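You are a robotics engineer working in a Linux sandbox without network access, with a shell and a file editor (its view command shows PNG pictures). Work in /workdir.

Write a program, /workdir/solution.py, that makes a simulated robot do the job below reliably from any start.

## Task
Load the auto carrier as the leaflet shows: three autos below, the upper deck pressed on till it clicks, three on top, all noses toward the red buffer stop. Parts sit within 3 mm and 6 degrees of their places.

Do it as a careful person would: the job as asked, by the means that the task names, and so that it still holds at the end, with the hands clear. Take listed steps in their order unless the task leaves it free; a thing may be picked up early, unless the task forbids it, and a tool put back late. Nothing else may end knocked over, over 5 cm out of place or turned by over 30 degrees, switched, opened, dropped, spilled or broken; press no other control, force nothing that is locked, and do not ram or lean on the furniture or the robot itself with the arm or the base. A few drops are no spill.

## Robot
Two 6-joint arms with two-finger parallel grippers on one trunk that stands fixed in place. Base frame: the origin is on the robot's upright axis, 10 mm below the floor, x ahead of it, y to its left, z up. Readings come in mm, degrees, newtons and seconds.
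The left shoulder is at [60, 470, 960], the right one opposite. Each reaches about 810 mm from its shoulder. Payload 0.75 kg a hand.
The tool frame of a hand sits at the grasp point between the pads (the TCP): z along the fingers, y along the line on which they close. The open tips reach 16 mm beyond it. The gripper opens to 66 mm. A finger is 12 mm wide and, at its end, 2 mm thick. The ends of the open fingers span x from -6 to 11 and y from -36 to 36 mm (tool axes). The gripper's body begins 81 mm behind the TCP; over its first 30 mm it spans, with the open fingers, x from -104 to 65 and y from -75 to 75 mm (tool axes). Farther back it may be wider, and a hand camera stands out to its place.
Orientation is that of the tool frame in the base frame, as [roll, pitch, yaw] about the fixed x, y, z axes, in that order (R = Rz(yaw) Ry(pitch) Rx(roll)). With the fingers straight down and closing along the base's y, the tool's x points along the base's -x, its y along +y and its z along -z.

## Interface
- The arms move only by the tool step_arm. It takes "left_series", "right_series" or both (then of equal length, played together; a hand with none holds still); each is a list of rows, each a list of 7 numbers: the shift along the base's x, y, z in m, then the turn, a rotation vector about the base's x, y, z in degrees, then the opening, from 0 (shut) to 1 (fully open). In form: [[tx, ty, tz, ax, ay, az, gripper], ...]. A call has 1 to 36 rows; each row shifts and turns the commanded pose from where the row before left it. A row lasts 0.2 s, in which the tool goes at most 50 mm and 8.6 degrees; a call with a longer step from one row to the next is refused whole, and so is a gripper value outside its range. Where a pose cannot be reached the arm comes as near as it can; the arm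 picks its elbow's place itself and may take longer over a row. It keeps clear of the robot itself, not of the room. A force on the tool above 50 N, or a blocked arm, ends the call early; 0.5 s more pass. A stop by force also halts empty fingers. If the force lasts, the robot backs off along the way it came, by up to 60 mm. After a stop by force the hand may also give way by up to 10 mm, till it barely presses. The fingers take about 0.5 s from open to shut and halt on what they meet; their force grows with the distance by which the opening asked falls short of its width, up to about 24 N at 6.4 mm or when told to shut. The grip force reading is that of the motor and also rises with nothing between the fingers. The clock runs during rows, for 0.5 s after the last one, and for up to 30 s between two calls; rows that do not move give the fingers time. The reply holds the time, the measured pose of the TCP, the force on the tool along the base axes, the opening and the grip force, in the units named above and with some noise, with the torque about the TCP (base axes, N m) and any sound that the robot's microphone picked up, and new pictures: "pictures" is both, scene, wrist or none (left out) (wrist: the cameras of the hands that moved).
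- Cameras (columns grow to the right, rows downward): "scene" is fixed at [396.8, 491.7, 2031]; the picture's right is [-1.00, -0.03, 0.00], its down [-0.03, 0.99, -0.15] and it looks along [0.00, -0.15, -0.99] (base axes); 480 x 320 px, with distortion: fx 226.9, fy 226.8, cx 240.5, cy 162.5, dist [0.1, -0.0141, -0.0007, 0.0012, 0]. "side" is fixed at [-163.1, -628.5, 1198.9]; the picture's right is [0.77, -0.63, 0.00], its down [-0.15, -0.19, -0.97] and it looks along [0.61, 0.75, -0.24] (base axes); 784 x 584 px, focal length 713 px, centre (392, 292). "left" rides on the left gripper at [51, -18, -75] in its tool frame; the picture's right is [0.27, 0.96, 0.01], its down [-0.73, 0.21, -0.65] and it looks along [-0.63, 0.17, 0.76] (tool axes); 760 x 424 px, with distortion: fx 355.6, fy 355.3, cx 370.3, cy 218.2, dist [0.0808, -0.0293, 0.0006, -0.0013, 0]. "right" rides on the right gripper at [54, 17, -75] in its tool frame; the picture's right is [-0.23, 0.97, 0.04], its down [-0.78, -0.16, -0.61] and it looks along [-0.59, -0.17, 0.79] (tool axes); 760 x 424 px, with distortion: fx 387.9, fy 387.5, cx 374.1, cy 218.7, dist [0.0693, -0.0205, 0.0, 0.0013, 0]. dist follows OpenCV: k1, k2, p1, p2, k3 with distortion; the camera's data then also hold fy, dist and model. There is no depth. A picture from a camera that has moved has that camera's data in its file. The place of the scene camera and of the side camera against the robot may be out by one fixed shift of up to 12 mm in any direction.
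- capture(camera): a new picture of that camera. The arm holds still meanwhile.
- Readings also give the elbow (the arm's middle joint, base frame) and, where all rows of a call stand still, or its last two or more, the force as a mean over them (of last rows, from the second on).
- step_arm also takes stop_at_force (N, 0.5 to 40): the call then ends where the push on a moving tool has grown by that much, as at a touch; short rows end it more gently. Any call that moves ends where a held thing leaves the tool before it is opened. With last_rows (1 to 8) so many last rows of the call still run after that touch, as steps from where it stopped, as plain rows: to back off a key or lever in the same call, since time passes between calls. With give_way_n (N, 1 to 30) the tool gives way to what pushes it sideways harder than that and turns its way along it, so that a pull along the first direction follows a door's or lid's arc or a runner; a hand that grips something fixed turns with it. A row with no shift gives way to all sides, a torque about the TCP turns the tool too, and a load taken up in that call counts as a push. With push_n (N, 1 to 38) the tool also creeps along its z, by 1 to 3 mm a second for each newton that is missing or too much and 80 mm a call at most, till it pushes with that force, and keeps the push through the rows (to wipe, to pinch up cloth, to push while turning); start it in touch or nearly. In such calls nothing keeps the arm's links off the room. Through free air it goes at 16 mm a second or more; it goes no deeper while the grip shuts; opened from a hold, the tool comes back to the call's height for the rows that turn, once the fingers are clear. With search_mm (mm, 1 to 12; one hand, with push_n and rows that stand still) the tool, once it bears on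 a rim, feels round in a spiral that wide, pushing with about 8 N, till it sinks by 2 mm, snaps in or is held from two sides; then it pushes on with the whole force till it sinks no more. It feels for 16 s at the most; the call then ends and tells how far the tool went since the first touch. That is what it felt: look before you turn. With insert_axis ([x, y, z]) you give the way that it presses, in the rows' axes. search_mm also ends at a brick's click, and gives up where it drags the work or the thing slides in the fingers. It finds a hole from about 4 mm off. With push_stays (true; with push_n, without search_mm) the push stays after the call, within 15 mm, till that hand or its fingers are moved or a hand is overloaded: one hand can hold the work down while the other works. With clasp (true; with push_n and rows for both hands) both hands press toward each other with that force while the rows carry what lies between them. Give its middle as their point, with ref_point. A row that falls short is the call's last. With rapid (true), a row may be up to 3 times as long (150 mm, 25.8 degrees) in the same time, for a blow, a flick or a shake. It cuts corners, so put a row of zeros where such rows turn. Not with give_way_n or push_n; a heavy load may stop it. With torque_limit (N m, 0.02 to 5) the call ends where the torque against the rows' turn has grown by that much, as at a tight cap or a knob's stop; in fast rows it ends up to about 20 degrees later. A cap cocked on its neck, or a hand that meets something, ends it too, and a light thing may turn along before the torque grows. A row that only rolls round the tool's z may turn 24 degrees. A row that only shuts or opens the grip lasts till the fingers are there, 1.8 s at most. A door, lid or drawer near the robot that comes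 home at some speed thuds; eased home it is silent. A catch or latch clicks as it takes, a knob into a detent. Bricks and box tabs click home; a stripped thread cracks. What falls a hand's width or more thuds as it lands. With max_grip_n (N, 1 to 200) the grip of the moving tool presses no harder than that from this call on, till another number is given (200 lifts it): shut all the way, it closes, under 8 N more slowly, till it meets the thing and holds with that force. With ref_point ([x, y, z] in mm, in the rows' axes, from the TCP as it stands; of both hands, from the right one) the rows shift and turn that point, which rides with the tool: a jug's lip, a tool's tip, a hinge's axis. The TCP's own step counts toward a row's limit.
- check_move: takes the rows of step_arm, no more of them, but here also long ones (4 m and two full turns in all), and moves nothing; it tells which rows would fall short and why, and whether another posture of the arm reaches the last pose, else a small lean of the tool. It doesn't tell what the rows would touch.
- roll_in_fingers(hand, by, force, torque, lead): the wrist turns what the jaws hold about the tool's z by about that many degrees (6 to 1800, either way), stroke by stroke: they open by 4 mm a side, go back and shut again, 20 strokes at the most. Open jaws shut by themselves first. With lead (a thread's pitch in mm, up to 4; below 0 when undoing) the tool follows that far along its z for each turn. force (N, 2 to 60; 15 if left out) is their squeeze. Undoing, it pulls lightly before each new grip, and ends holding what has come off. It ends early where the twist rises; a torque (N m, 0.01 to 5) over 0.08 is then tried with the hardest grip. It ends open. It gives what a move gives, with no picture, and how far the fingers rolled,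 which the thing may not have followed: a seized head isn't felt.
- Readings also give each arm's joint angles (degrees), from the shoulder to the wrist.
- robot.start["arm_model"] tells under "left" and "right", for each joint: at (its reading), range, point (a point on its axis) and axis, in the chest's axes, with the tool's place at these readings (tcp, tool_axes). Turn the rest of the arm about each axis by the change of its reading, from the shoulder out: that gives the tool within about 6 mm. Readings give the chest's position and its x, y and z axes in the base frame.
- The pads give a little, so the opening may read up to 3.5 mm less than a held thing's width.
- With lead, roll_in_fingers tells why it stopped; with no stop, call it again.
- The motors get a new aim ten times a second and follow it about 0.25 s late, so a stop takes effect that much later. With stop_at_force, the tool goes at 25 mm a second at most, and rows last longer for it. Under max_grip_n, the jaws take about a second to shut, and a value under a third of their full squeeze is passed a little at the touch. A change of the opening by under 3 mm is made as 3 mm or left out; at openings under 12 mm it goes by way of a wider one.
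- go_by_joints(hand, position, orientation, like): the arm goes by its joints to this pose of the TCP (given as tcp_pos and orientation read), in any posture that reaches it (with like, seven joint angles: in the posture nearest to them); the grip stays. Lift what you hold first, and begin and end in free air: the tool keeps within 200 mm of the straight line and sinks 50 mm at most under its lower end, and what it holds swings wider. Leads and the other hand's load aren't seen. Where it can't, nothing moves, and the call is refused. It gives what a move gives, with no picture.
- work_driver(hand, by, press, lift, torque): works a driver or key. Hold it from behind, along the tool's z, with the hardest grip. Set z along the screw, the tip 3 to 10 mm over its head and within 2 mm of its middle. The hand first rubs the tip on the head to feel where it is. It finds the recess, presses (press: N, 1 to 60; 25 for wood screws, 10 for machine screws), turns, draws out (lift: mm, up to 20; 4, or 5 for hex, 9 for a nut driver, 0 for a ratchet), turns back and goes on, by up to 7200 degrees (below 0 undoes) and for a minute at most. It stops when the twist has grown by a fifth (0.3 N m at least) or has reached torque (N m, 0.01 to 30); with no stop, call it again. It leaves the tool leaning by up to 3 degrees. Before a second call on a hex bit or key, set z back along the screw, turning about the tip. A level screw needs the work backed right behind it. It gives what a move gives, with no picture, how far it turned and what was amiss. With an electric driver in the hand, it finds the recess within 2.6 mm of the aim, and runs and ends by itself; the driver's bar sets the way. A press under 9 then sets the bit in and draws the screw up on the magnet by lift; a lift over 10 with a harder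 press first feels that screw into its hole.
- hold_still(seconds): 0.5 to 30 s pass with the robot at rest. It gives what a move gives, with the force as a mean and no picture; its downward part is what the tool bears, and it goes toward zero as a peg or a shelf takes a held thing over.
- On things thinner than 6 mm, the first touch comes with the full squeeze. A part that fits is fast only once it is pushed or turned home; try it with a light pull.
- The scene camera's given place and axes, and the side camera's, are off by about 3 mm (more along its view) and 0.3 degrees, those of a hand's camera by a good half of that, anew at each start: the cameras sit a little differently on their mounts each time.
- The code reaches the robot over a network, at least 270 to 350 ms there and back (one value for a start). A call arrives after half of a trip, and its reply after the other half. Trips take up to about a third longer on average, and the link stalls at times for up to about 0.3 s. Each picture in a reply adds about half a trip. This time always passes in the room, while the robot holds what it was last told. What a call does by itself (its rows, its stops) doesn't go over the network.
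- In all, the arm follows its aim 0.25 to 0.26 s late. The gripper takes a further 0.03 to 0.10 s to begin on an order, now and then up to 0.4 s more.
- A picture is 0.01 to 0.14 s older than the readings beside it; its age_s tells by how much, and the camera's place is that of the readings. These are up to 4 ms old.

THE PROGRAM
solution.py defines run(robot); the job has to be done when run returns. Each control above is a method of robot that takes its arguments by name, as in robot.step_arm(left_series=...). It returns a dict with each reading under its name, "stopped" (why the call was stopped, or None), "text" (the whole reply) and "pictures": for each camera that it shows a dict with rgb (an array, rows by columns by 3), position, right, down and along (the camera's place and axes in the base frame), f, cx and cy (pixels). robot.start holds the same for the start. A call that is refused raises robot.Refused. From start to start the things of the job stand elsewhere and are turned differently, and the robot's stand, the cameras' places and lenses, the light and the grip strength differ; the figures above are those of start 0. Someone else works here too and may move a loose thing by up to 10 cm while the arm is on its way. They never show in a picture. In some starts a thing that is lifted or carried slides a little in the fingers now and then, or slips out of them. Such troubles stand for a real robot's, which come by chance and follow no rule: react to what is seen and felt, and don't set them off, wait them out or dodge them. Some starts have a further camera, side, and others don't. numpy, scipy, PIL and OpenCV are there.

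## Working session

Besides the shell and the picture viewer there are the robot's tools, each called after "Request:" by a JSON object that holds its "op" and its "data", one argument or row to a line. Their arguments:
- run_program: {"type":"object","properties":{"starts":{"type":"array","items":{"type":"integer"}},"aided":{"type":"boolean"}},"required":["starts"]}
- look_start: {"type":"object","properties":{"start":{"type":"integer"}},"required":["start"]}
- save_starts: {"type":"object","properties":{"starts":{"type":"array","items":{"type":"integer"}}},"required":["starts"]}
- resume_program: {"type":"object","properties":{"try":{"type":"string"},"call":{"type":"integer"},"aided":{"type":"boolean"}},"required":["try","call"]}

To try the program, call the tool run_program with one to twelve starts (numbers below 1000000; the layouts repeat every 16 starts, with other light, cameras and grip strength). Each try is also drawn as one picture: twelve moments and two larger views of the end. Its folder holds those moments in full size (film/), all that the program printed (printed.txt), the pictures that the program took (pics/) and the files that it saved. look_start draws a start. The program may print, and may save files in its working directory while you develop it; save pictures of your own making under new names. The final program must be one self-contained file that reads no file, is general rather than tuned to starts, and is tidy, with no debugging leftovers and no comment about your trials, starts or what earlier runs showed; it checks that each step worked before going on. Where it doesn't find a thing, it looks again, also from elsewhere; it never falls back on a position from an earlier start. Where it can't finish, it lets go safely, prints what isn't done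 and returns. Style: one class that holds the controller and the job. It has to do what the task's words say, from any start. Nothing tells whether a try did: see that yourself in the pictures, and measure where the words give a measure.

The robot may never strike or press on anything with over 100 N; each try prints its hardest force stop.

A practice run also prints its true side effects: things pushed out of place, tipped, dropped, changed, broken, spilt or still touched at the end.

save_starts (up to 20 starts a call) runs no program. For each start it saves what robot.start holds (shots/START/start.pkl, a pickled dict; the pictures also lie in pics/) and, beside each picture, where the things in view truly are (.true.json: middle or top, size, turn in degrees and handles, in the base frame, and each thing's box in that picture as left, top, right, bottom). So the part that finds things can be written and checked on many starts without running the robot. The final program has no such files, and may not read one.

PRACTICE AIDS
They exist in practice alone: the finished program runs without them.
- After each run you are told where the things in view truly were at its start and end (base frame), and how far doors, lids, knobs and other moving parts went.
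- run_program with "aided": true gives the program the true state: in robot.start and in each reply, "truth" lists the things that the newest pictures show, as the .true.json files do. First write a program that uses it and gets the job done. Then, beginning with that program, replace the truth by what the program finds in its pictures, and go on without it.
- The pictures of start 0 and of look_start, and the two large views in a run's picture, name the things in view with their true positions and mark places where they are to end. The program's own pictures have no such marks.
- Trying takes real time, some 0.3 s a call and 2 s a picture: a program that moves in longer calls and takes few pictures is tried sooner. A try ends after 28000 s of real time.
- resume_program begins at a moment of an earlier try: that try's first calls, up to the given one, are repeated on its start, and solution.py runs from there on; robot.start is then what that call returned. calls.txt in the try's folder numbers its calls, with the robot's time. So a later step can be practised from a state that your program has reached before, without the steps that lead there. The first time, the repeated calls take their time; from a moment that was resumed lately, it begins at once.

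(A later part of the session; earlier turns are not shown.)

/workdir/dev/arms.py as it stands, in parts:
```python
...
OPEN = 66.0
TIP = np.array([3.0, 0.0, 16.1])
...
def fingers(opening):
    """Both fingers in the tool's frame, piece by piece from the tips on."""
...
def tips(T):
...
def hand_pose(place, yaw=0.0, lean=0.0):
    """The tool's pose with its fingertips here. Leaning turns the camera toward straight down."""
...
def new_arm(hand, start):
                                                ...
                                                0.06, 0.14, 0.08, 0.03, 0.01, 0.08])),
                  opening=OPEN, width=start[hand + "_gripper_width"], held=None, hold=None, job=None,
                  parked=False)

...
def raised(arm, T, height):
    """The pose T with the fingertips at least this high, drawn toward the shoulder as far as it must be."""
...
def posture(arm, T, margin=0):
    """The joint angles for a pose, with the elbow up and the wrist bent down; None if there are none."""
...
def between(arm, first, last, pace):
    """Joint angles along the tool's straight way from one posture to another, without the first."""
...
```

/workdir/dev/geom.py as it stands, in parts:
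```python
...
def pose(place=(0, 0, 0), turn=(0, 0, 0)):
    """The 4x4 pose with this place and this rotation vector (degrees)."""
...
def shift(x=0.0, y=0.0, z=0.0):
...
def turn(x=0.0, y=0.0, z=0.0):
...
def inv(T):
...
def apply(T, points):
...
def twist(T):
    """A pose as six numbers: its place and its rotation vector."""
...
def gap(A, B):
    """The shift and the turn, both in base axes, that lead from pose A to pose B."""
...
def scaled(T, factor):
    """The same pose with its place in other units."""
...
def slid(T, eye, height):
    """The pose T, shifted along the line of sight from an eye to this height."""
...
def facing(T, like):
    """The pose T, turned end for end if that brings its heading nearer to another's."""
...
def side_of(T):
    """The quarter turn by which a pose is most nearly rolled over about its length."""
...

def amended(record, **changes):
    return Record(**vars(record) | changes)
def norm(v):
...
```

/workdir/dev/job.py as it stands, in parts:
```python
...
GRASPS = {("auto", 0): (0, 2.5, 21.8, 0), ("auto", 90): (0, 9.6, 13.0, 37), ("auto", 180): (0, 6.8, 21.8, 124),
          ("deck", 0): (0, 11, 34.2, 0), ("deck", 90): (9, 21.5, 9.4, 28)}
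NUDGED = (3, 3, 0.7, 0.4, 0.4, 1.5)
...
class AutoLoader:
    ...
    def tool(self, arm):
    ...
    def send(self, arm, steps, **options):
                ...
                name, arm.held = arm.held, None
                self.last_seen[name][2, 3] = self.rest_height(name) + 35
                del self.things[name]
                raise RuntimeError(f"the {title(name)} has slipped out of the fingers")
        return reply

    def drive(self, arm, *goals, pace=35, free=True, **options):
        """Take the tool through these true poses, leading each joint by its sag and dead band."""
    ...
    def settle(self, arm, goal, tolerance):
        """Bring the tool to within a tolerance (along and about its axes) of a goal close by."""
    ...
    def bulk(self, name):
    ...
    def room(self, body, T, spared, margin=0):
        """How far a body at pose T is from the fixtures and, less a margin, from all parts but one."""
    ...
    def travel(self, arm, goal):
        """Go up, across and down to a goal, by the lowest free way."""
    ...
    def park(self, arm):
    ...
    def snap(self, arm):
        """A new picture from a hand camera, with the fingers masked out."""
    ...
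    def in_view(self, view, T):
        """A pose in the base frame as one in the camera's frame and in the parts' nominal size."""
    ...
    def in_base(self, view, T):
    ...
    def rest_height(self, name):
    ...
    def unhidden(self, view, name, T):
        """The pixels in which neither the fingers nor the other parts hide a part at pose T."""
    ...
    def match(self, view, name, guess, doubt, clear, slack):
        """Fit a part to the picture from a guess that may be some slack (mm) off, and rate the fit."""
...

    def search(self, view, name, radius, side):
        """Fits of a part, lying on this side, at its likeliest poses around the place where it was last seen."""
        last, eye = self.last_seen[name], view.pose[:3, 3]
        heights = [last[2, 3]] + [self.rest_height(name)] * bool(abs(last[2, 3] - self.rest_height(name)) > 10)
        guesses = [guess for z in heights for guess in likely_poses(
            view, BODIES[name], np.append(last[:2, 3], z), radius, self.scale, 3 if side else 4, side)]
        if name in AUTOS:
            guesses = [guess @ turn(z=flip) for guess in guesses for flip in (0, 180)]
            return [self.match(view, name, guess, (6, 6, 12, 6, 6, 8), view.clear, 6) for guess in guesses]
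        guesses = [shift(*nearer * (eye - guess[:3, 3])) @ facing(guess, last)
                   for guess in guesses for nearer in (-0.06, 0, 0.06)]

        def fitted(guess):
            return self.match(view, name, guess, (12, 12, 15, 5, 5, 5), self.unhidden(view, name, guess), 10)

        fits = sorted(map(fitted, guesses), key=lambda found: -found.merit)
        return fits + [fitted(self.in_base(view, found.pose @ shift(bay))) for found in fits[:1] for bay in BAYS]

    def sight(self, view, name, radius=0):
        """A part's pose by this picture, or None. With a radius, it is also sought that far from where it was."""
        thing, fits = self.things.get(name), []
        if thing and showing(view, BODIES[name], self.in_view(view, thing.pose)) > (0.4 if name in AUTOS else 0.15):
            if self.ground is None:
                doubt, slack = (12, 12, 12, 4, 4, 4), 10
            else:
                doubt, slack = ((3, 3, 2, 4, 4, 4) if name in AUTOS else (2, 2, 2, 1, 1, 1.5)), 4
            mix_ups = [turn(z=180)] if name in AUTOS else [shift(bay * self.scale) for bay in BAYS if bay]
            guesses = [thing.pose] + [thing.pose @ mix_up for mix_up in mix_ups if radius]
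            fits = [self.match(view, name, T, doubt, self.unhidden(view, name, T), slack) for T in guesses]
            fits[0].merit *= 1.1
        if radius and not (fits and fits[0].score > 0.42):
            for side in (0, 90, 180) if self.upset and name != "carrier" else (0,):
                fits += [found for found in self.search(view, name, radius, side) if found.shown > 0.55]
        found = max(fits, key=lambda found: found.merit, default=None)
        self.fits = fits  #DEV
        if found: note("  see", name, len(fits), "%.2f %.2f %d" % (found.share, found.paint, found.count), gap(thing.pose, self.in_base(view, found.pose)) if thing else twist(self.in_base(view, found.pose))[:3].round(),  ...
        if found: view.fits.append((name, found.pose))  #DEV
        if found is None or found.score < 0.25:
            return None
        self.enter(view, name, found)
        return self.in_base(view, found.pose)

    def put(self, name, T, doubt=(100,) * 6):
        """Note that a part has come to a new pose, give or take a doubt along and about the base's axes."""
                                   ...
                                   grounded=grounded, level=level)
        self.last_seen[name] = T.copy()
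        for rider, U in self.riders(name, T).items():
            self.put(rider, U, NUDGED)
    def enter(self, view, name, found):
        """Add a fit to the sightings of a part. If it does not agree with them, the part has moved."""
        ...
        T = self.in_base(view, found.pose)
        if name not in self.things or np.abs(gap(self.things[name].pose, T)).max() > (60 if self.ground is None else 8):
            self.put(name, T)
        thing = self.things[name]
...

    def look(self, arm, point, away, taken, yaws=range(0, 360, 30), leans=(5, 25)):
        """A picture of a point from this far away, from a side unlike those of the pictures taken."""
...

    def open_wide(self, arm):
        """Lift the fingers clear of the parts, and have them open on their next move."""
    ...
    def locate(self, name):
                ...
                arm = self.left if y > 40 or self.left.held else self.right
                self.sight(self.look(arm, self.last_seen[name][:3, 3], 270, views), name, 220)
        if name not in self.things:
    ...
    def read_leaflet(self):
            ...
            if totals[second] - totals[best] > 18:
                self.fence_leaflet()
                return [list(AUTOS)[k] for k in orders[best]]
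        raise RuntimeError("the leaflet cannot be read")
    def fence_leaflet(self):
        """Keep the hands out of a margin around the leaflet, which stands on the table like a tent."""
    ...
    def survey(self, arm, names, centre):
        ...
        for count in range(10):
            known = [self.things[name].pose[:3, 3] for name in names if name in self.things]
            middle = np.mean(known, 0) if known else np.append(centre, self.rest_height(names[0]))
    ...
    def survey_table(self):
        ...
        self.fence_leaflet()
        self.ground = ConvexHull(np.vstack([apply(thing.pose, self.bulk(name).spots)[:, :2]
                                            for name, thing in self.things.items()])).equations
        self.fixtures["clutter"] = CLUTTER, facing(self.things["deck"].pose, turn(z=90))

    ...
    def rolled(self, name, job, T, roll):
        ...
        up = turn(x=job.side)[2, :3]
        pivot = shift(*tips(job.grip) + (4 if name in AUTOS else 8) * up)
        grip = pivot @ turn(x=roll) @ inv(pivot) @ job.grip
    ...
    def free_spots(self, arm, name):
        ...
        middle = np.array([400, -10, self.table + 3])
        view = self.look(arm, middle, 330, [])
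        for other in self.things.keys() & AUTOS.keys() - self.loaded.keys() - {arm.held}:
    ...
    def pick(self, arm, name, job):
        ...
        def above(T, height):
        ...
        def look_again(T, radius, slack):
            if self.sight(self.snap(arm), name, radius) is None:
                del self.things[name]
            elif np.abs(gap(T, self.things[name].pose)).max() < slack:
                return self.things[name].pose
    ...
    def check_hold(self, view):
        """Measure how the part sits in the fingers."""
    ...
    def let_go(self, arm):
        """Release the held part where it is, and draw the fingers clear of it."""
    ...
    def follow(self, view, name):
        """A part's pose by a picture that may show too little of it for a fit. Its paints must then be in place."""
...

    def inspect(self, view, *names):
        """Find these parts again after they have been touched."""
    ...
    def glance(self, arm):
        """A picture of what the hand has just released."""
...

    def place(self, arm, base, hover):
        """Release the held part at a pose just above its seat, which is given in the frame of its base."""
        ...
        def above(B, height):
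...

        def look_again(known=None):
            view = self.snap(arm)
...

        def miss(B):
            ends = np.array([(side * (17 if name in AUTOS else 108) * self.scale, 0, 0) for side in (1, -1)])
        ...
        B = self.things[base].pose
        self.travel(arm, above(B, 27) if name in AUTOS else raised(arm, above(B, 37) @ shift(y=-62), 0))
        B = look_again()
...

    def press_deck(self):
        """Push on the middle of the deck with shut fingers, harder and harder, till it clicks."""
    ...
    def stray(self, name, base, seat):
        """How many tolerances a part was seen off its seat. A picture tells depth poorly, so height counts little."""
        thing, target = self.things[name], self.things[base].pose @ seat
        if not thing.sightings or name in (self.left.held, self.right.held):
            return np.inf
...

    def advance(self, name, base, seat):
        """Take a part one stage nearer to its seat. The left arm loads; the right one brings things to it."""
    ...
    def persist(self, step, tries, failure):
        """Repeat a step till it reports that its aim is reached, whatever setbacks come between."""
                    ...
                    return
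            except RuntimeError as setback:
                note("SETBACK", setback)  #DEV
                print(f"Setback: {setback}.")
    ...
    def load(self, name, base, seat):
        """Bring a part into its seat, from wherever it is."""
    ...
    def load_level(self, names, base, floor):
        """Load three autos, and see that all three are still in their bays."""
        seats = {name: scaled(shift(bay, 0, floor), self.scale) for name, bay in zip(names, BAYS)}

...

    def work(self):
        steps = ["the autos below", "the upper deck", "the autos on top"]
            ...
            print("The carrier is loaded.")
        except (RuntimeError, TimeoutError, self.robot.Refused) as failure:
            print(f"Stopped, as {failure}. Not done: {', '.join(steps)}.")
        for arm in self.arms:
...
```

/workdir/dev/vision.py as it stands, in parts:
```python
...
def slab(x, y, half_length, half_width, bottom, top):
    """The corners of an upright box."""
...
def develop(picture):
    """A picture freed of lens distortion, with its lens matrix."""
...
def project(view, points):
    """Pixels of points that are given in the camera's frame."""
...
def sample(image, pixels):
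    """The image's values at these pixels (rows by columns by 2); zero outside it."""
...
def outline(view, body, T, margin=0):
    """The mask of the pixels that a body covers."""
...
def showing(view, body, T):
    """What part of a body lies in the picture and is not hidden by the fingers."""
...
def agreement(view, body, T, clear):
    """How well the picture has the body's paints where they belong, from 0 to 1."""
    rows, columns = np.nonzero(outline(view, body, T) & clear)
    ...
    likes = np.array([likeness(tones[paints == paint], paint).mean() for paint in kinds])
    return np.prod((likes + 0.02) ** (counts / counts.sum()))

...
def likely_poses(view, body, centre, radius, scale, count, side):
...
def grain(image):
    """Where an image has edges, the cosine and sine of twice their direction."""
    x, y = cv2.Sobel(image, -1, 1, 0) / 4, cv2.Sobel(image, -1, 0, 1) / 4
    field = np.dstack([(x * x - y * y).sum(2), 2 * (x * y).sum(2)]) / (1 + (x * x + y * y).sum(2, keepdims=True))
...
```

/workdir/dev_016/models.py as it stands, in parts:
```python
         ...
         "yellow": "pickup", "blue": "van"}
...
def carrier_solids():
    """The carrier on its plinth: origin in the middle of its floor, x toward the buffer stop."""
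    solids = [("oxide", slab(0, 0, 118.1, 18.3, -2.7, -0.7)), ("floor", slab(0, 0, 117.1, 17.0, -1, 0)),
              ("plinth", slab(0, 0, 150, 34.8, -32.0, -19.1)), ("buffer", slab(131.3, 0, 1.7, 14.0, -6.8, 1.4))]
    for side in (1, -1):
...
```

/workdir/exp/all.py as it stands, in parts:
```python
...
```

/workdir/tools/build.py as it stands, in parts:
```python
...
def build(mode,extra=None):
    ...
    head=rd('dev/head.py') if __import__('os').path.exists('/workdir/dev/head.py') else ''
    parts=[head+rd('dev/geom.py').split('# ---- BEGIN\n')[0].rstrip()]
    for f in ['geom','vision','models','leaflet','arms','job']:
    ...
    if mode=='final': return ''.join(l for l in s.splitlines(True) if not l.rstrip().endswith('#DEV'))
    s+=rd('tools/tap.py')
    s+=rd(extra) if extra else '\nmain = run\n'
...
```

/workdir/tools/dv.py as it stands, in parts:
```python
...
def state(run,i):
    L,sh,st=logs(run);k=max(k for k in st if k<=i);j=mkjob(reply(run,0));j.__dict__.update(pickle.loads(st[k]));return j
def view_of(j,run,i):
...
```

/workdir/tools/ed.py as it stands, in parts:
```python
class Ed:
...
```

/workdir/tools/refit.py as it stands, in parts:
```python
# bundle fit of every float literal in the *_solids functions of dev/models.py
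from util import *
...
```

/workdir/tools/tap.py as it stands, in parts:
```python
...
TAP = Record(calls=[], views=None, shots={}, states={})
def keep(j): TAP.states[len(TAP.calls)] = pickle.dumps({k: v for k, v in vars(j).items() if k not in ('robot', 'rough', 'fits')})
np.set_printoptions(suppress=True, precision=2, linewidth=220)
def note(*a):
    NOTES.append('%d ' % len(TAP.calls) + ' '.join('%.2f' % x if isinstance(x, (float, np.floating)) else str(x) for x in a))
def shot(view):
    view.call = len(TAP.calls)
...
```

View /workdir/view/a.png

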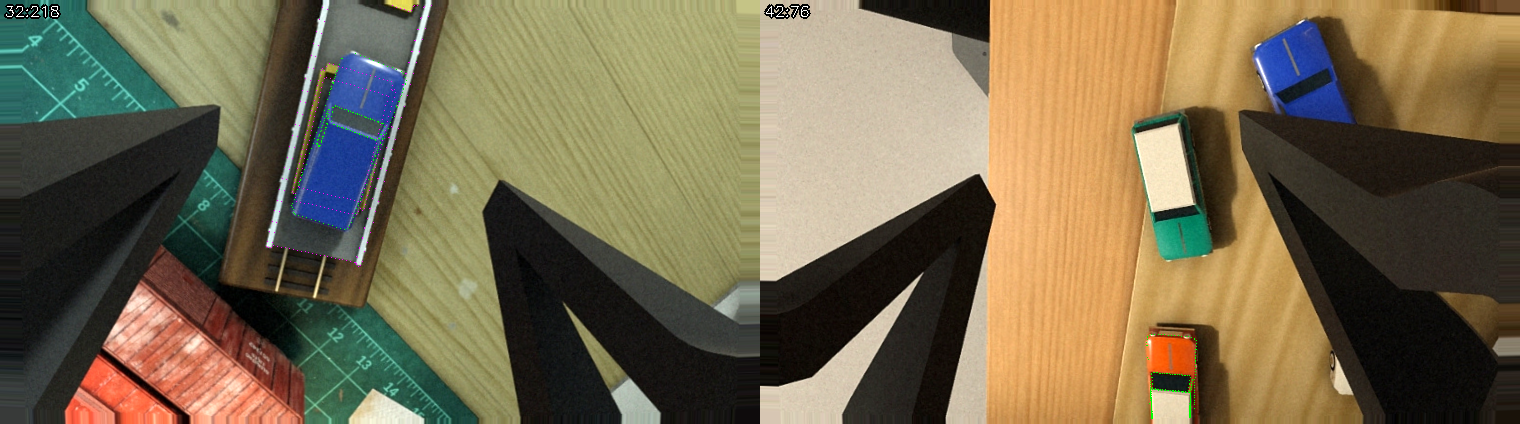

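```bash
cd /workdir; export OMP_NUM_THREADS=1 OPENBLAS_NUM_THREADS=1
cat > /tmp/e3.py <<'EOF'
import sys; sys.path.insert(0,'tools')
from ed import Ed
with Ed('dev/vision.py') as e:
    e.rep("x, y = cv2.Sobel(image, -1, 1, 0) / 4, cv2.Sobel(image, -1, 0, 1) / 4","x, y = np.atleast_3d(cv2.Sobel(image, -1, 1, 0) / 4, cv2.Sobel(image, -1, 0, 1) / 4)")
    e.rep('where they belong, from 0 to 1."""','where they belong, from 0 to 1. Its first paint counts most."""')
    e.rep("    return np.prod((likes + 0.02) ** (counts / counts.sum()))","    counts[kinds == body.paints[0]] += len(paints) // 3\n    return np.prod((likes + 0.02) ** (counts / counts.sum()))")
with Ed('dev/models.py') as e:
    e.rep('''    solids = [("oxide", slab(0, 0, 118.1, 18.3, -2.7, -0.7)), ("floor", slab(0, 0, 117.1, 17.0, -1, 0)),
              ("plinth", slab(0, 0, 150, 34.8, -32.0, -19.1)), ("buffer",''','''    solids = [("plinth", slab(0, 0, 150, 34.8, -32.0, -19.1)), ("floor", slab(0, 0, 117.1, 17.0, -1, 0)),
              ("oxide", slab(0, 0, 118.1, 18.3, -2.7, -0.7)), ("buffer",''')
with Ed('dev/arms.py') as e:
    e.rep("job=None,\n                  parked=False)","job=None,\n                  parked=False, lens=develop(start[\"pictures\"][hand]))")
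with Ed('dev/job.py') as e:
    e.rep('("deck", 0): (0, 11, 34.2, 0)','("deck", 0): (0, 15, 34.2, 0)')
    e.rep("(4 if name in AUTOS else 8) * up","(4 if name in AUTOS else 7) * up")
    e.rep('''                self.last_seen[name][2, 3] = self.rest_height(name) + 35
                del self.things[name]
''','''                self.forget(name)
                self.last_seen[name][2, 3] = self.rest_height(name) + 35
''')
    e.between("    def search(self, view","    def put(self",'''    def search(self, view, name, radius, side):
        """Fits of a part, lying on this side, at its likeliest poses around the place where it was last seen."""
        last = self.things[name].pose if name in self.things else self.last_seen[name]
        heights = [last[2, 3]] + [self.rest_height(name)] * bool(abs(last[2, 3] - self.rest_height(name)) > 10)
        guesses = [guess for z in heights for guess in likely_poses(
            view, BODIES[name], np.append(last[:2, 3], z), radius, self.scale, 3 if side else 4, side)]

        def fitted(guess):
            if name in AUTOS:
                return self.match(view, name, guess, (6, 6, 12, 6, 6, 8), view.clear, 6)
            return self.match(view, name, guess, (12, 12, 15, 5, 5, 5), self.unhidden(view, name, guess), 10)

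        if name in AUTOS:
            fits = [fitted(guess @ turn(z=flip)) for guess in guesses for flip in (0, 180)]
        else:
            fits = [fitted(shift(*nearer * (view.pose - guess)[:3, 3]) @ facing(guess, last))
                    for guess in guesses for nearer in (-0.06, 0, 0.06)]
            fits.sort(key=lambda found: -found.merit)
            fits += [fitted(self.in_base(view, found.pose @ shift(bay))) for found in fits[:1] for bay in BAYS]
        lowest = self.rest_height(name) - (80 if self.ground is None else 22)
        return [found for found in fits if found.shown > 0.55 and self.in_base(view, found.pose)[2, 3] > lowest]

    def sight(self, view, name, radius=0):
        """A part's pose by this picture, or None. With a radius, it is also sought that far from where it was.

        A fit at the expected pose is believed more readily than one elsewhere.
        """
        thing, fits = self.things.get(name), []
        if thing and showing(view, BODIES[name], self.in_view(view, thing.pose)) > (0.4 if name in AUTOS else 0.15):
            if self.ground is None:
                doubt, slack = (12, 12, 12, 4, 4, 4), 10
            else:
                doubt, slack = ((3, 3, 2, 4, 4, 4) if name in AUTOS else (2, 2, 1, 0.7, 0.7, 1.5)), 4
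            mix_ups = [turn(z=180)] if name in AUTOS else [shift(bay * self.scale) for bay in BAYS if bay]
            guesses = [thing.pose] + [thing.pose @ mix_up for mix_up in mix_ups if radius]
            fits = [self.match(view, name, T, doubt, self.unhidden(view, name, T), slack) for T in guesses]
            if self.ground is not None and norm(gap(thing.pose, self.in_base(view, fits[0].pose))) < 9:
                fits[0].score += 0.07
            fits[0].merit *= 1.15
        elif thing and self.ground is not None:
            return None
        if radius and not (fits and fits[0].score > 0.45):
            for side in (0, 90, 180) if self.upset and name != "carrier" else (0,):
                fits += self.search(view, name, radius, side)
        found = max(fits, key=lambda found: found.merit, default=None)
        self.fits = fits  #DEV
        if found: note("  see", name, len(fits), "%.2f %.2f %d" % (found.share, found.paint, found.count), gap(thing.pose, self.in_base(view, found.pose)) if thing else twist(self.in_base(view, found.pose))[:3].round(), side_of(self.in_base(view, found.pose)) or "")  #DEV
        if found: view.fits.append((name, found.pose))  #DEV
        if found is None or found.score < 0.25:
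            return None
        self.enter(view, name, found)
        return self.in_base(view, found.pose)

    def forget(self, name):
        self.last_seen[name] = self.things.pop(name).pose.copy()

''')
    e.rep("        self.last_seen[name] = T.copy()\n","")
    e.rep('''        if name not in self.things or np.abs(gap(self.things[name].pose, T)).max() > (60 if self.ground is None else 8):
''','''        leap = 60 if self.ground is None else 20 if name == "carrier" else 8
        if name not in self.things or np.abs(gap(self.things[name].pose, T)).max() > leap:
''')
    e.between("    def look(self, arm, point","    def open_wide",'''    def spots(self, *names):
        """Points all over these parts."""
        return np.vstack([apply(self.things[name].pose, self.bulk(name).spots) for name in names])

    def vantage(self, arm, points, choices):
        """A picture of these points from the best of some (cost, pose) choices, where the hand hides few of them."""
        self.park(arm.other)
        lens, eye, hand = arm.lens, inv(arm.true_mount), bulk("hand", OPEN)
        clear = lens.clear & (1 - outline(lens, fingers(arm.width if arm.held else OPEN), eye))
        if arm.held:
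            clear &= 1 - outline(lens, self.bulk(arm.held), eye @ arm.hold)
        clear = cv2.erode(clear, np.ones((21, 21)), borderValue=0)
        rated = []
        for cost, T in choices:
            within = raised(arm, T, 0)
            hidden = 1 - sample(clear, project(lens, apply(eye @ inv(within), points))[None]).mean()
            rated.append((cost + 15 * hidden + norm(gap(T, within)) / 60, within))
        for _, goal in sorted(rated, key=lambda choice: choice[0]):
            if posture(arm, goal, 3) is not None and self.room(hand, goal, arm.held) > 22:
                self.open_wide(arm)
                self.travel(arm, goal)
                return self.snap(arm)
        raise RuntimeError(f"the {arm.hand} camera cannot be brought over {points.mean(0).round()}")

    def look(self, arm, points, away, taken):
        """A picture of these points from this far away, from a side unlike those of the pictures taken."""
        here, choices = self.tool(arm), []
        for yaw, lean, roll, aside in product(range(0, 360, 15), (5, 25), (0, -15, 15), (9, 20)):
            ray = TIP + ((10 + aside, -2.5 * arm.mount[1, 3], 0) if arm.held else (aside, 0, 0)) - arm.mount[:3, 3]
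            T = turn(z=yaw) @ turn(x=roll) @ hand_pose((0, 0, 0), 0, lean)
            T = shift(*points.mean(0) - apply(T, arm.mount[:3, 3] + away * ray / norm(ray))) @ T
            alike = sum(np.exp(-(norm(gap(view.pose, T @ arm.mount)[3:]) / 60) ** 2) for view in taken)
            choices.append((norm(gap(here, T)[3:]) / 150 + 3 * alike + abs(roll) / 30, T))
        taken.append(self.vantage(arm, points, choices))
        return taken[-1]

''')
    e.rep("self.sight(self.look(arm, self.last_seen[name][:3, 3], 270, views), name, 220)",
          "area = around(self.last_seen[name][:3, 3], 70 if name in AUTOS else 110)\n                self.sight(self.look(arm, area, 270, views), name, 220)")
    e.between("            known = [self.things[name].pose[:3, 3] for name in names","            self.fence_leaflet()\n            self.upset",'''            known = [name for name in names if name in self.things]
            middle = self.spots(*known).mean(0) if known else np.append(centre, self.rest_height(names[0]))
            if known == names:
                view = self.look(arm, self.spots(*names), 290, views)
            else:
                view = self.look(arm, around(middle, 100), 350, views)
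            for name in names:
                self.last_seen[name] = shift(*middle[:2], self.rest_height(name))
                self.sight(view, name, 260)
''')
    e.between("        self.ground = ConvexHull(","        self.fixtures[\"clutter\"]","        self.ground = ConvexHull(self.spots(*self.things)[:, :2]).equations\n")
    e.rep("view = self.look(arm, middle, 330, [])","view = self.look(arm, around(middle, 90), 330, [])")
    e.rep('''            if self.sight(self.snap(arm), name, radius) is None:
                del self.things[name]
''','''            if self.sight(self.snap(arm), name, radius) is None:
                self.forget(name)
''')
    e.rep('''            del self.things[name]
        else:
            self.inspect(self.glance(arm), name)
''','''            self.forget(name)
''')
    e.rep('''                del self.things[name]
                raise RuntimeError(f"the {name} is not''','''                self.forget(name)
                raise RuntimeError(f"the {name} is not''')
    e.between("    def inspect(self","    def place(self",'''    def inspect(self, name, taken):
        """A close picture of a part that has been touched, in which it is found again."""
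        view = self.look(self.left, self.spots(name), 165 if name in AUTOS else 220, taken)
        if self.sight(view, name, 130) is None:
            self.forget(name)
            raise RuntimeError(f"the {title(name)} is not where it was put")
        return view

''')
    e.between("        def look_again(known=None):","        def miss(B):","")
    e.between("        self.travel(arm, above(B, 27) if name","    def press_deck",'''        if name in AUTOS:
            self.travel(arm, raised(arm, above(B, 27), 0))
            view = self.snap(arm)
        else:
            view = self.vantage(arm, self.spots(base), [(z / 50 + abs(y) / 80, above(B, z) @ shift(x, y)) for x, y, z in
                                                        product((0, -30), (-90, -65, 65, 90), (37, 60, 90))])
        self.check_hold(view)
        B = self.follow(view, base)
        self.drive(arm, above(B, 25), above(B, 10), pace=12)
        for attempt in range(8):
            self.settle(arm, above(B, 4), (1, 0.6, 1.5, 1, 1, 0.6))
            view = self.snap(arm)
            self.check_hold(view)
            B = self.follow(view, base) if name in AUTOS else B
            tolerance = np.multiply((1.6 if name in AUTOS else 1.2, 1), 1 + attempt / 8)
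            if np.all(miss(B) < tolerance) or attempt == 7:
                self.drive(arm, above(B, -0.5), pace=4, free=False)
                if np.all(miss(B) < tolerance) or self.clicked and name == "deck":
                    break
        self.let_go(arm)
        self.put(base, self.things[base].pose, NUDGED)

''')
    e.between("        if not thing.sightings or name in (self.left.held","    def advance(self",'''        if name in (self.left.held, self.right.held):
            return np.inf
        if name in AUTOS:
            body, tolerance = shift(z=6), (2.3, 1.8, 7, 6.5, 5.5, 4)
        else:
            body, tolerance, target = shift(z=DECK_FLOOR), (4.5, 4, 8, 5, 2.5, 2), facing(target, thing.pose)
        T, target = thing.pose @ body, target @ body
        off = twist(inv(target) @ (slid(T, thing.sightings[-1].eye, target[2, 3]) if thing.sightings else T))
        off[2] = T[2, 3] - target[2, 3]
        if norm(off[:3]) < 30 and thing.sightings: note("seated?", name, off)  #DEV
        return max(np.abs(off / tolerance).max(), 0 if thing.sightings else 2)

    def seated(self, name, base, seat):
        """Whether a part is in its seat. While that is in doubt, pictures from other sides decide."""
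        views = []
        while 1 < (stray := self.stray(name, base, seat)) < 4 and len(views) < 3:
            view = self.inspect(name, views)
            if name in AUTOS:
                self.follow(view, base)
        return stray <= 1

''')
    e.rep('"""How many tolerances a part was seen off its seat. A picture tells depth poorly, so height counts little."""','"""By how many tolerances a part is off its seat; at least two while it has not been seen there."""')
    e.rep("            except RuntimeError as setback:\n                note(\"SETBACK\", setback)  #DEV","            except (RuntimeError, ValueError) as setback:\n                note(\"SETBACK\", setback if isinstance(setback, RuntimeError) else traceback.format_exc())  #DEV")
    e.between("        seats = {name: scaled(shift(bay","    def work(self",'''        for _ in range(4):
            for name, bay in zip(names, BAYS):
                self.load(name, base, scaled(shift(bay, 0, floor), self.scale))
            if all(self.things[name].sightings for name in names):
                return

    def fit_deck(self):
        """Set the deck into its sockets and press it home. From then on the carrier goes where the deck goes."""
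        def step():
            self.load("deck", "carrier", np.eye(4))
            del self.loaded["deck"]
            self.press_deck()
            self.put("deck", facing(self.things["deck"].pose, self.things["carrier"].pose))
            self.inspect("deck", [])
            if not self.clicked:
                self.advance("deck", "carrier", np.eye(4))
            return self.clicked

        self.clicked = False
        self.persist(step, 5, "the deck does not click into place")
        self.loaded["carrier"] = "deck", np.eye(4)
        self.put("deck", facing(self.things["deck"].pose, self.things["carrier"].pose), (2, 2, 2, 1, 1, 1))

''')
    e.rep('self.put("deck", facing(self.things["deck"].pose, self.things["carrier"].pose))\n','self.put("deck", self.things["deck"].pose, NUDGED if self.clicked else (5,) * 6)\n')
    e.rep("        except (RuntimeError, TimeoutError, self.robot.Refused) as failure:\n","        except (RuntimeError, ValueError, TimeoutError, self.robot.Refused) as failure:\n            note(traceback.format_exc())  #DEV\n")
with Ed('dev/geom.py') as e:
    e.rep("def amended(",'''def around(place, radius):
    """A level grid of points around a place."""
    return place + radius / 2 * np.array([(x, y, 0) for x, y in product(range(-2, 3), repeat=2)])


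def amended(''')
with Ed('tools/tap.py') as e:
    e.between("def keep(j)","np.set_print","""def keep(j):
    lens = [vars(a).pop('lens') for a in j.arms]
    TAP.states[len(TAP.calls)] = pickle.dumps({k: v for k, v in vars(j).items() if k not in ('robot', 'rough', 'fits')})
    j.left.lens, j.right.lens = lens
""")
with Ed('tools/dv.py') as e:
    e.rep("j.__dict__.update(pickle.loads(st[k]));return j","l=[a.lens for a in j.arms];j.__dict__.update(pickle.loads(st[k]));j.left.lens,j.right.lens=l;return j")
EOF
python3 /tmp/e3.py; grep -n "del self.things\|last_seen" dev/job.py; cat > tools/v1.py <<'EOF'
# which views would look() choose?
from dv import *
ims=[]
for run,c,what in (('017_start32',218,'blue'),('017_start38',232,'deck'),('017_start35',182,'red'),('017_start33',115,'carrier'),('017_start38',254,'loc'),('017_start38',202,'side'),('017_start35',30,'board'),('017_start35',30,'spots')):
    j=state(run,c);arm=j.right if what in('board','spots') else j.left;got=[]
    j.park=j.open_wide=lambda a:None;j.travel=lambda a,T:got.append(T);j.snap=lambda a:Record(pose=got[-1]@a.true_mount);t=time.time()
    if what=='loc': j.things['carrier']=state(run,202).things['carrier'];P=around(j.things['carrier'].pose[:3,3],110);j.look(arm,P,270,[])
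    elif what=='side':
        arm.held='deck';arm.hold=state(run,254).left.hold;arm.width=32;B=j.things['carrier'].pose;P=j.spots('carrier')
        j.vantage(arm,P,[(z/50+abs(y)/80,shift(z=z+3.5)@B@inv(arm.hold)@shift(x,y)) for x,y,z in product((0,-30),(-90,-65,65,90),(37,60,90))]);print(twist(inv(B@inv(arm.hold))@got[0]))
    elif what=='board': P=j.spots('deck',*AUTOS);j.look(arm,P,290,[])
    elif what=='spots': P=around(np.array([400,-10,j.table]),90);j.look(arm,P,330,[])
    else: P=j.spots(what);j.look(arm,P,165 if what in AUTOS else 220,[])
    im=np.dstack([200*(1-outline(arm.lens,fingers(arm.width if arm.held else OPEN),inv(arm.true_mount)))]*3).copy()
    if arm.held: im[outline(arm.lens,j.bulk(arm.held),inv(arm.true_mount)@arm.hold)>0]//=2
    for p in project(arm.lens,apply(inv(got[0]@arm.true_mount),P)): cv2.circle(im,(int(p[0]),int(p[1])),3,(0,0,255),-1)
    ims.append(label(cv2.resize(im,None,fx=.4,fy=.4),'%s %.1fs h%.0f'%(what,time.time()-t,tips(got[0])[2]-j.table)))
mont(ims,4,'view/a.png')
EOF
rm -f view/a.png; python3 tools/v1.py
```

```text
32:        self.last_seen = {}
74:                self.last_seen[name][2, 3] = self.rest_height(name) + 35
234:        last = self.things[name].pose if name in self.things else self.last_seen[name]
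286:        self.last_seen[name] = self.things.pop(name).pose.copy()
411:        views, last = [], self.last_seen[name]
414:                self.last_seen[name] = shift(x, y, last[2, 3]) @ scaled(last, 0)
416:                area = around(self.last_seen[name][:3, 3], 70 if name in AUTOS else 110)
419:            self.last_seen[name] = last
470:                self.last_seen[name] = shift(*middle[:2], self.rest_height(name))Traceback (most recent call last):
  File "/workdir/tools/v1.py", line 13, in <module>
    else: P=j.spots(what);j.look(arm,P,165 if what in AUTOS else 220,[])
            ~~~~~~~^^^^^^
  File "/workdir/dev/job.py", line 366, in spots
    return np.vstack([apply(self.things[name].pose, self.bulk(name).spots) for name in names])
                            ~~~~~~~~~~~^^^^^^
KeyError: 'red'
```

View /workdir/view/a.png

```text
The path /workdir/view/a.png does not exist. Please provide a valid path.
```

```bash
cd /workdir; export OMP_NUM_THREADS=1 OPENBLAS_NUM_THREADS=1; sed -i "s/('017_start35',182,'red')/('017_start35',186,'red')/" tools/v1.py; rm -f view/a.png; python3 tools/v1.py; ls view/a.png
```

```text
[  6.78 -88.89 -39.91   0.     0.     0.  ]
view/a.png
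```

View /workdir/view/a.png

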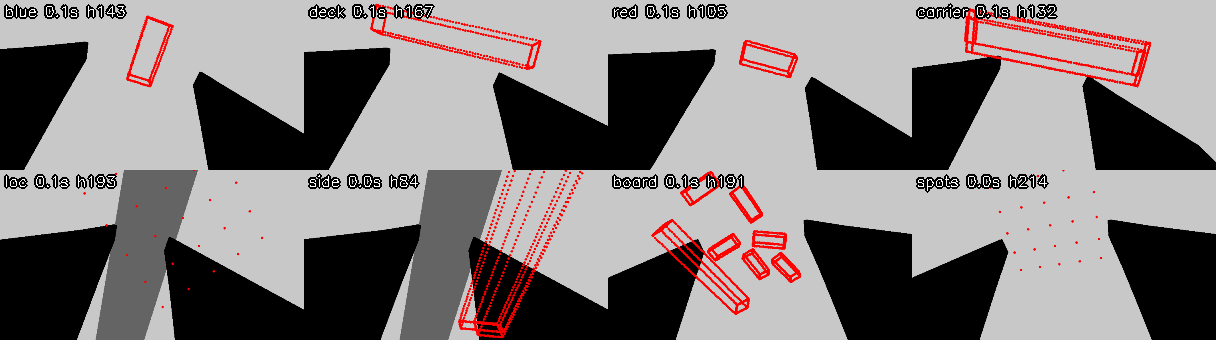

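```bash
cd /workdir; export OMP_NUM_THREADS=1 OPENBLAS_NUM_THREADS=1; cat > /tmp/e4.py <<'EOF'
import sys; sys.path.insert(0,'tools')
from ed import Ed
with Ed('dev/job.py') as e:
    e.between("        here, choices = self.tool(arm), []","            alike = sum(",'''        here, eye, choices = self.tool(arm), arm.mount[:3, 3], []
        aims = [(19, -2.5 * eye[1], 0), (12, -4.5 * eye[1], 0)] if arm.held else [(9, 0, 0), (20, 0, 0)]
        for yaw, lean, roll, ray in product(range(0, 360, 15), (5, 25), (0, -15, 15), TIP + aims - eye):
            T = turn(z=yaw) @ turn(x=roll) @ hand_pose((0, 0, 0), 0, lean)
            T = shift(*points.mean(0) - apply(T, eye + away * ray / norm(ray))) @ T
''')
    e.between("                area = around(self.last_seen","        if name not in self.things:\n            self.last_seen[name] = last",'''                area = [apply(self.last_seen[name], self.bulk(name).spots[::8]), around((x, y, last[2, 3]), 70)]
                self.sight(self.look(arm, np.vstack(area), 270, views), name, 220)
''')
EOF
python3 /tmp/e4.py; python3 tools/sv.py 017_start32 017_start33 017_start35 017_start37 017_start38 017_start39 017_start40 017_start42 016_start34 016_start36 | cut -c1-150 | sed 's/  */ /g'; sed -n 1,12p tools/t1.py
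```

```text
017_start32 scale -0.003 table 2.7 carrier [-4.37 -0.78 3.85] others [-2.89 0.13 3.4 ] [0.45 0.58 0.92] misfit [1.03 2.99] off [-1.63 -0.66 0.18 
017_start33 scale -0.003 table -1.7 carrier [-2.29 -1.55 -2.48] others [-3.66 0.38 -2.71] [0.51 0.34 0.71] misfit [1.02 2.31] off [-0.51 0.18 0.35 
017_start35 scale -0.003 table -2.8 carrier [-4.22 3.23 -2.85] others [-1.36 3.76 -3.29] [0.84 0.89 0.84] misfit [0.94 4.68] off [-0.77 0.35 0.55 
017_start37 scale -0.000 table -0.4 carrier [-2.44 -0.55 -1.25] others [-2.69 -0.84 -1.95] [0.61 0.32 0.69] misfit [0.97 3.82] off [-0.01 -0.29 0.71 
017_start38 scale -0.005 table 0.5 carrier [-2.08 -3.4 0.16] others [-4.3 -1.56 -0.42] [0.59 0.59 0.78] misfit [0.77 1.99] off [ 0.97 0.26 0.28 -
017_start39 scale -0.006 table -2.1 carrier [-1.85 -0.05 -2.1 ] others [-10.23 -1.79 -2.42] [0.23 0.36 1.05] misfit [1.27 3.59] off [ 0.07 0.52 0.
017_start40 scale -0.005 table -5.2 carrier [-1.98 -6.11 -3.75] others [-5.84 -4.92 -4.87] [0.46 0.28 1.21] misfit [1.15 5.3 ] off [ 0.69 0.71 0.43 
017_start42 scale -0.005 table -2.9 carrier [-4.99 -0.04 -4.08] others [-3.74 -1.87 -3.45] [0.48 0.5 1.49] misfit [0.83 5.31] off [ 0.27 1.12 -0.57 
016_start34 scale 0.002 table -1.9 carrier [ 3.59 -0.06 -0.47] others [ 4.46 0. -1.95] [0.59 0.42 1.18] misfit [1.12 4.78] off [ 1.02 -0.2 0.67 -
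016_start36 scale -0.003 table -1.4 carrier [-4.31 -2.48 -1.86] others [-2.08 -0.79 -2.71] [0.49 0.49 0.96] misfit [1. 2.16] off [ 0.14 0.81 -0.21 
import sys; sys.path.insert(0,'/workdir/tools')
from sv import *
def one(a):
    run,name,calls=a
    j,L=cached(run);j.mishaps=1;out=[];ims=[]
    for i in [i for i in calls if L[i]['pictures']]:
        t=truth(L[:i+1],False)[name];j.things.pop(name,None);j.last_seen[name]=shift(*t['centre'][:2],j.table+40)@shift(20,40)
        v=view_at(j,L,i);t0=time.time();T=j.sight(v,name,220);best={}
        for f in sorted(j.fits,key=lambda f:f.merit):
            U=j.in_base(v,f.pose);best[abs(side_of(U)) if norm(U[:2,3]-t['centre'][:2])<25 else 'x']=f
        out.append(f"{run[-2:]} {i} true {t['tilt']} {time.time()-t0:.1f}s "+' '.join(f'{k}: {f.share:.2f}*{f.paint:.2f} m{f.merit:.1f}' for k,f in sorted(best.items(),key=lambda x:-x[1].merit)))
        if j.fits: ims.append(label(cv2.resize(draw(v,max(j.fits,key=lambda f:f.merit),3),(260,240)),i))
```

```bash
cd /workdir; export OMP_NUM_THREADS=1 OPENBLAS_NUM_THREADS=1; sed -i 's/j.mishaps=1/j.upset=True/' tools/t1.py; python3 tools/t1.py 2>&1 | cut -c1-120 | tail -16; python3 tools/build.py dev exp/all.py; python3 - <<'EOF' 2>&1 | tail -4
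import sys; sys.path.insert(0,'tools')
from replay import *
spec=importlib.util.spec_from_file_location('S','solution.py');S=importlib.util.module_from_spec(spec);spec.loader.exec_module(S)
L=load('runs/017_start42');R=Replay(L,200)
try: S.main(R)
except End: pass
print('\n'.join(S.NOTES[-4:]))
EOF
```

```text
32 50 true 180 3.7s 
32 52 true 180 4.4s 180: 0.87*0.89 m6.3 0: 0.35*0.55 m1.9 90: 0.36*0.52 m1.5 x: 0.46*0.35 m1.5
39 285 true 180 4.4s 180: 0.81*0.80 m5.0 x: 0.52*0.65 m2.6 0: 0.50*0.64 m2.4 90: 0.31*0.56 m1.3
39 287 true 180 3.9s 180: 0.82*0.67 m4.0 0: 0.27*0.54 m1.1 x: 0.27*0.43 m0.8
39 289 true 180 4.4s 180: 0.75*0.78 m5.2 0: 0.40*0.63 m2.1 90: 0.34*0.56 m1.5 x: 0.11*0.44 m0.1
39 291 true 180 4.3s 180: 0.66*0.69 m3.4 0: 0.62*0.64 m3.1 x: 0.28*0.43 m0.9 90: 0.20*0.38 m0.3
39 293 true 180 4.3s 180: 0.87*0.53 m4.7 0: 0.34*0.39 m1.2 x: 0.27*0.06 m0.1
39 295 true 180 4.2s 180: 0.80*0.68 m4.0 0: 0.53*0.62 m2.7 x: 0.28*0.40 m0.8 90: 0.13*0.40 m0.1
39 297 true 180 4.2s 180: 0.77*0.83 m5.1 0: 0.41*0.63 m2.0 90: 0.24*0.48 m0.7 x: 0.28*0.19 m0.3
39 299 true 180 4.1s 180: 0.75*0.74 m4.7 0: 0.40*0.57 m1.9 x: 0.38*0.26 m0.8 90: 0.23*0.47 m0.6
42 318 true 90 4.3s 90: 0.69*0.75 m6.3 x: 0.38*0.56 m1.9
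42 320 true 90 4.2s 90: 0.74*0.70 m6.5 x: 0.51*0.34 m2.5
42 322 true 90 4.4s 90: 0.65*0.67 m5.0 x: 0.43*0.28 m1.4
42 324 true 90 3.7s x: 0.06*0.78 m0.0
42 326 true 90 4.4s 90: 0.66*0.76 m5.9 x: 0.37*0.71 m2.3
42 329 true 90 3.9s x: 0.50*0.37 m2.1
0 survey [-0.    0.5  -0.49  0.01  1.63  0.02] [-0.32 -0.38  1.31] 1.00 800.37
0 drive left 12 [ 447.82  158.84 1018.51] err [ 14.32  18.7   17.92  -0.13   0.32 -44.7 ]
0   see carrier 3 0.60 0.81 379 [-1.49 -0.97 -1.51  0.12  0.52 -0.18] 
0 survey [ 0.09  0.23 -0.3  -0.27  1.95 -0.34] [-0.33 -0.37  1.33] 1.00 800.73
```

```bash
cd /workdir; sed -i 's/fits and fits\[0\].score > 0.45/fits and fits[0].score > 0.48/' dev/job.py; python3 tools/build.py dev exp/all.py; python3 -c "import solution"; cp -r dev dev_018
```

```text
(no output)
```

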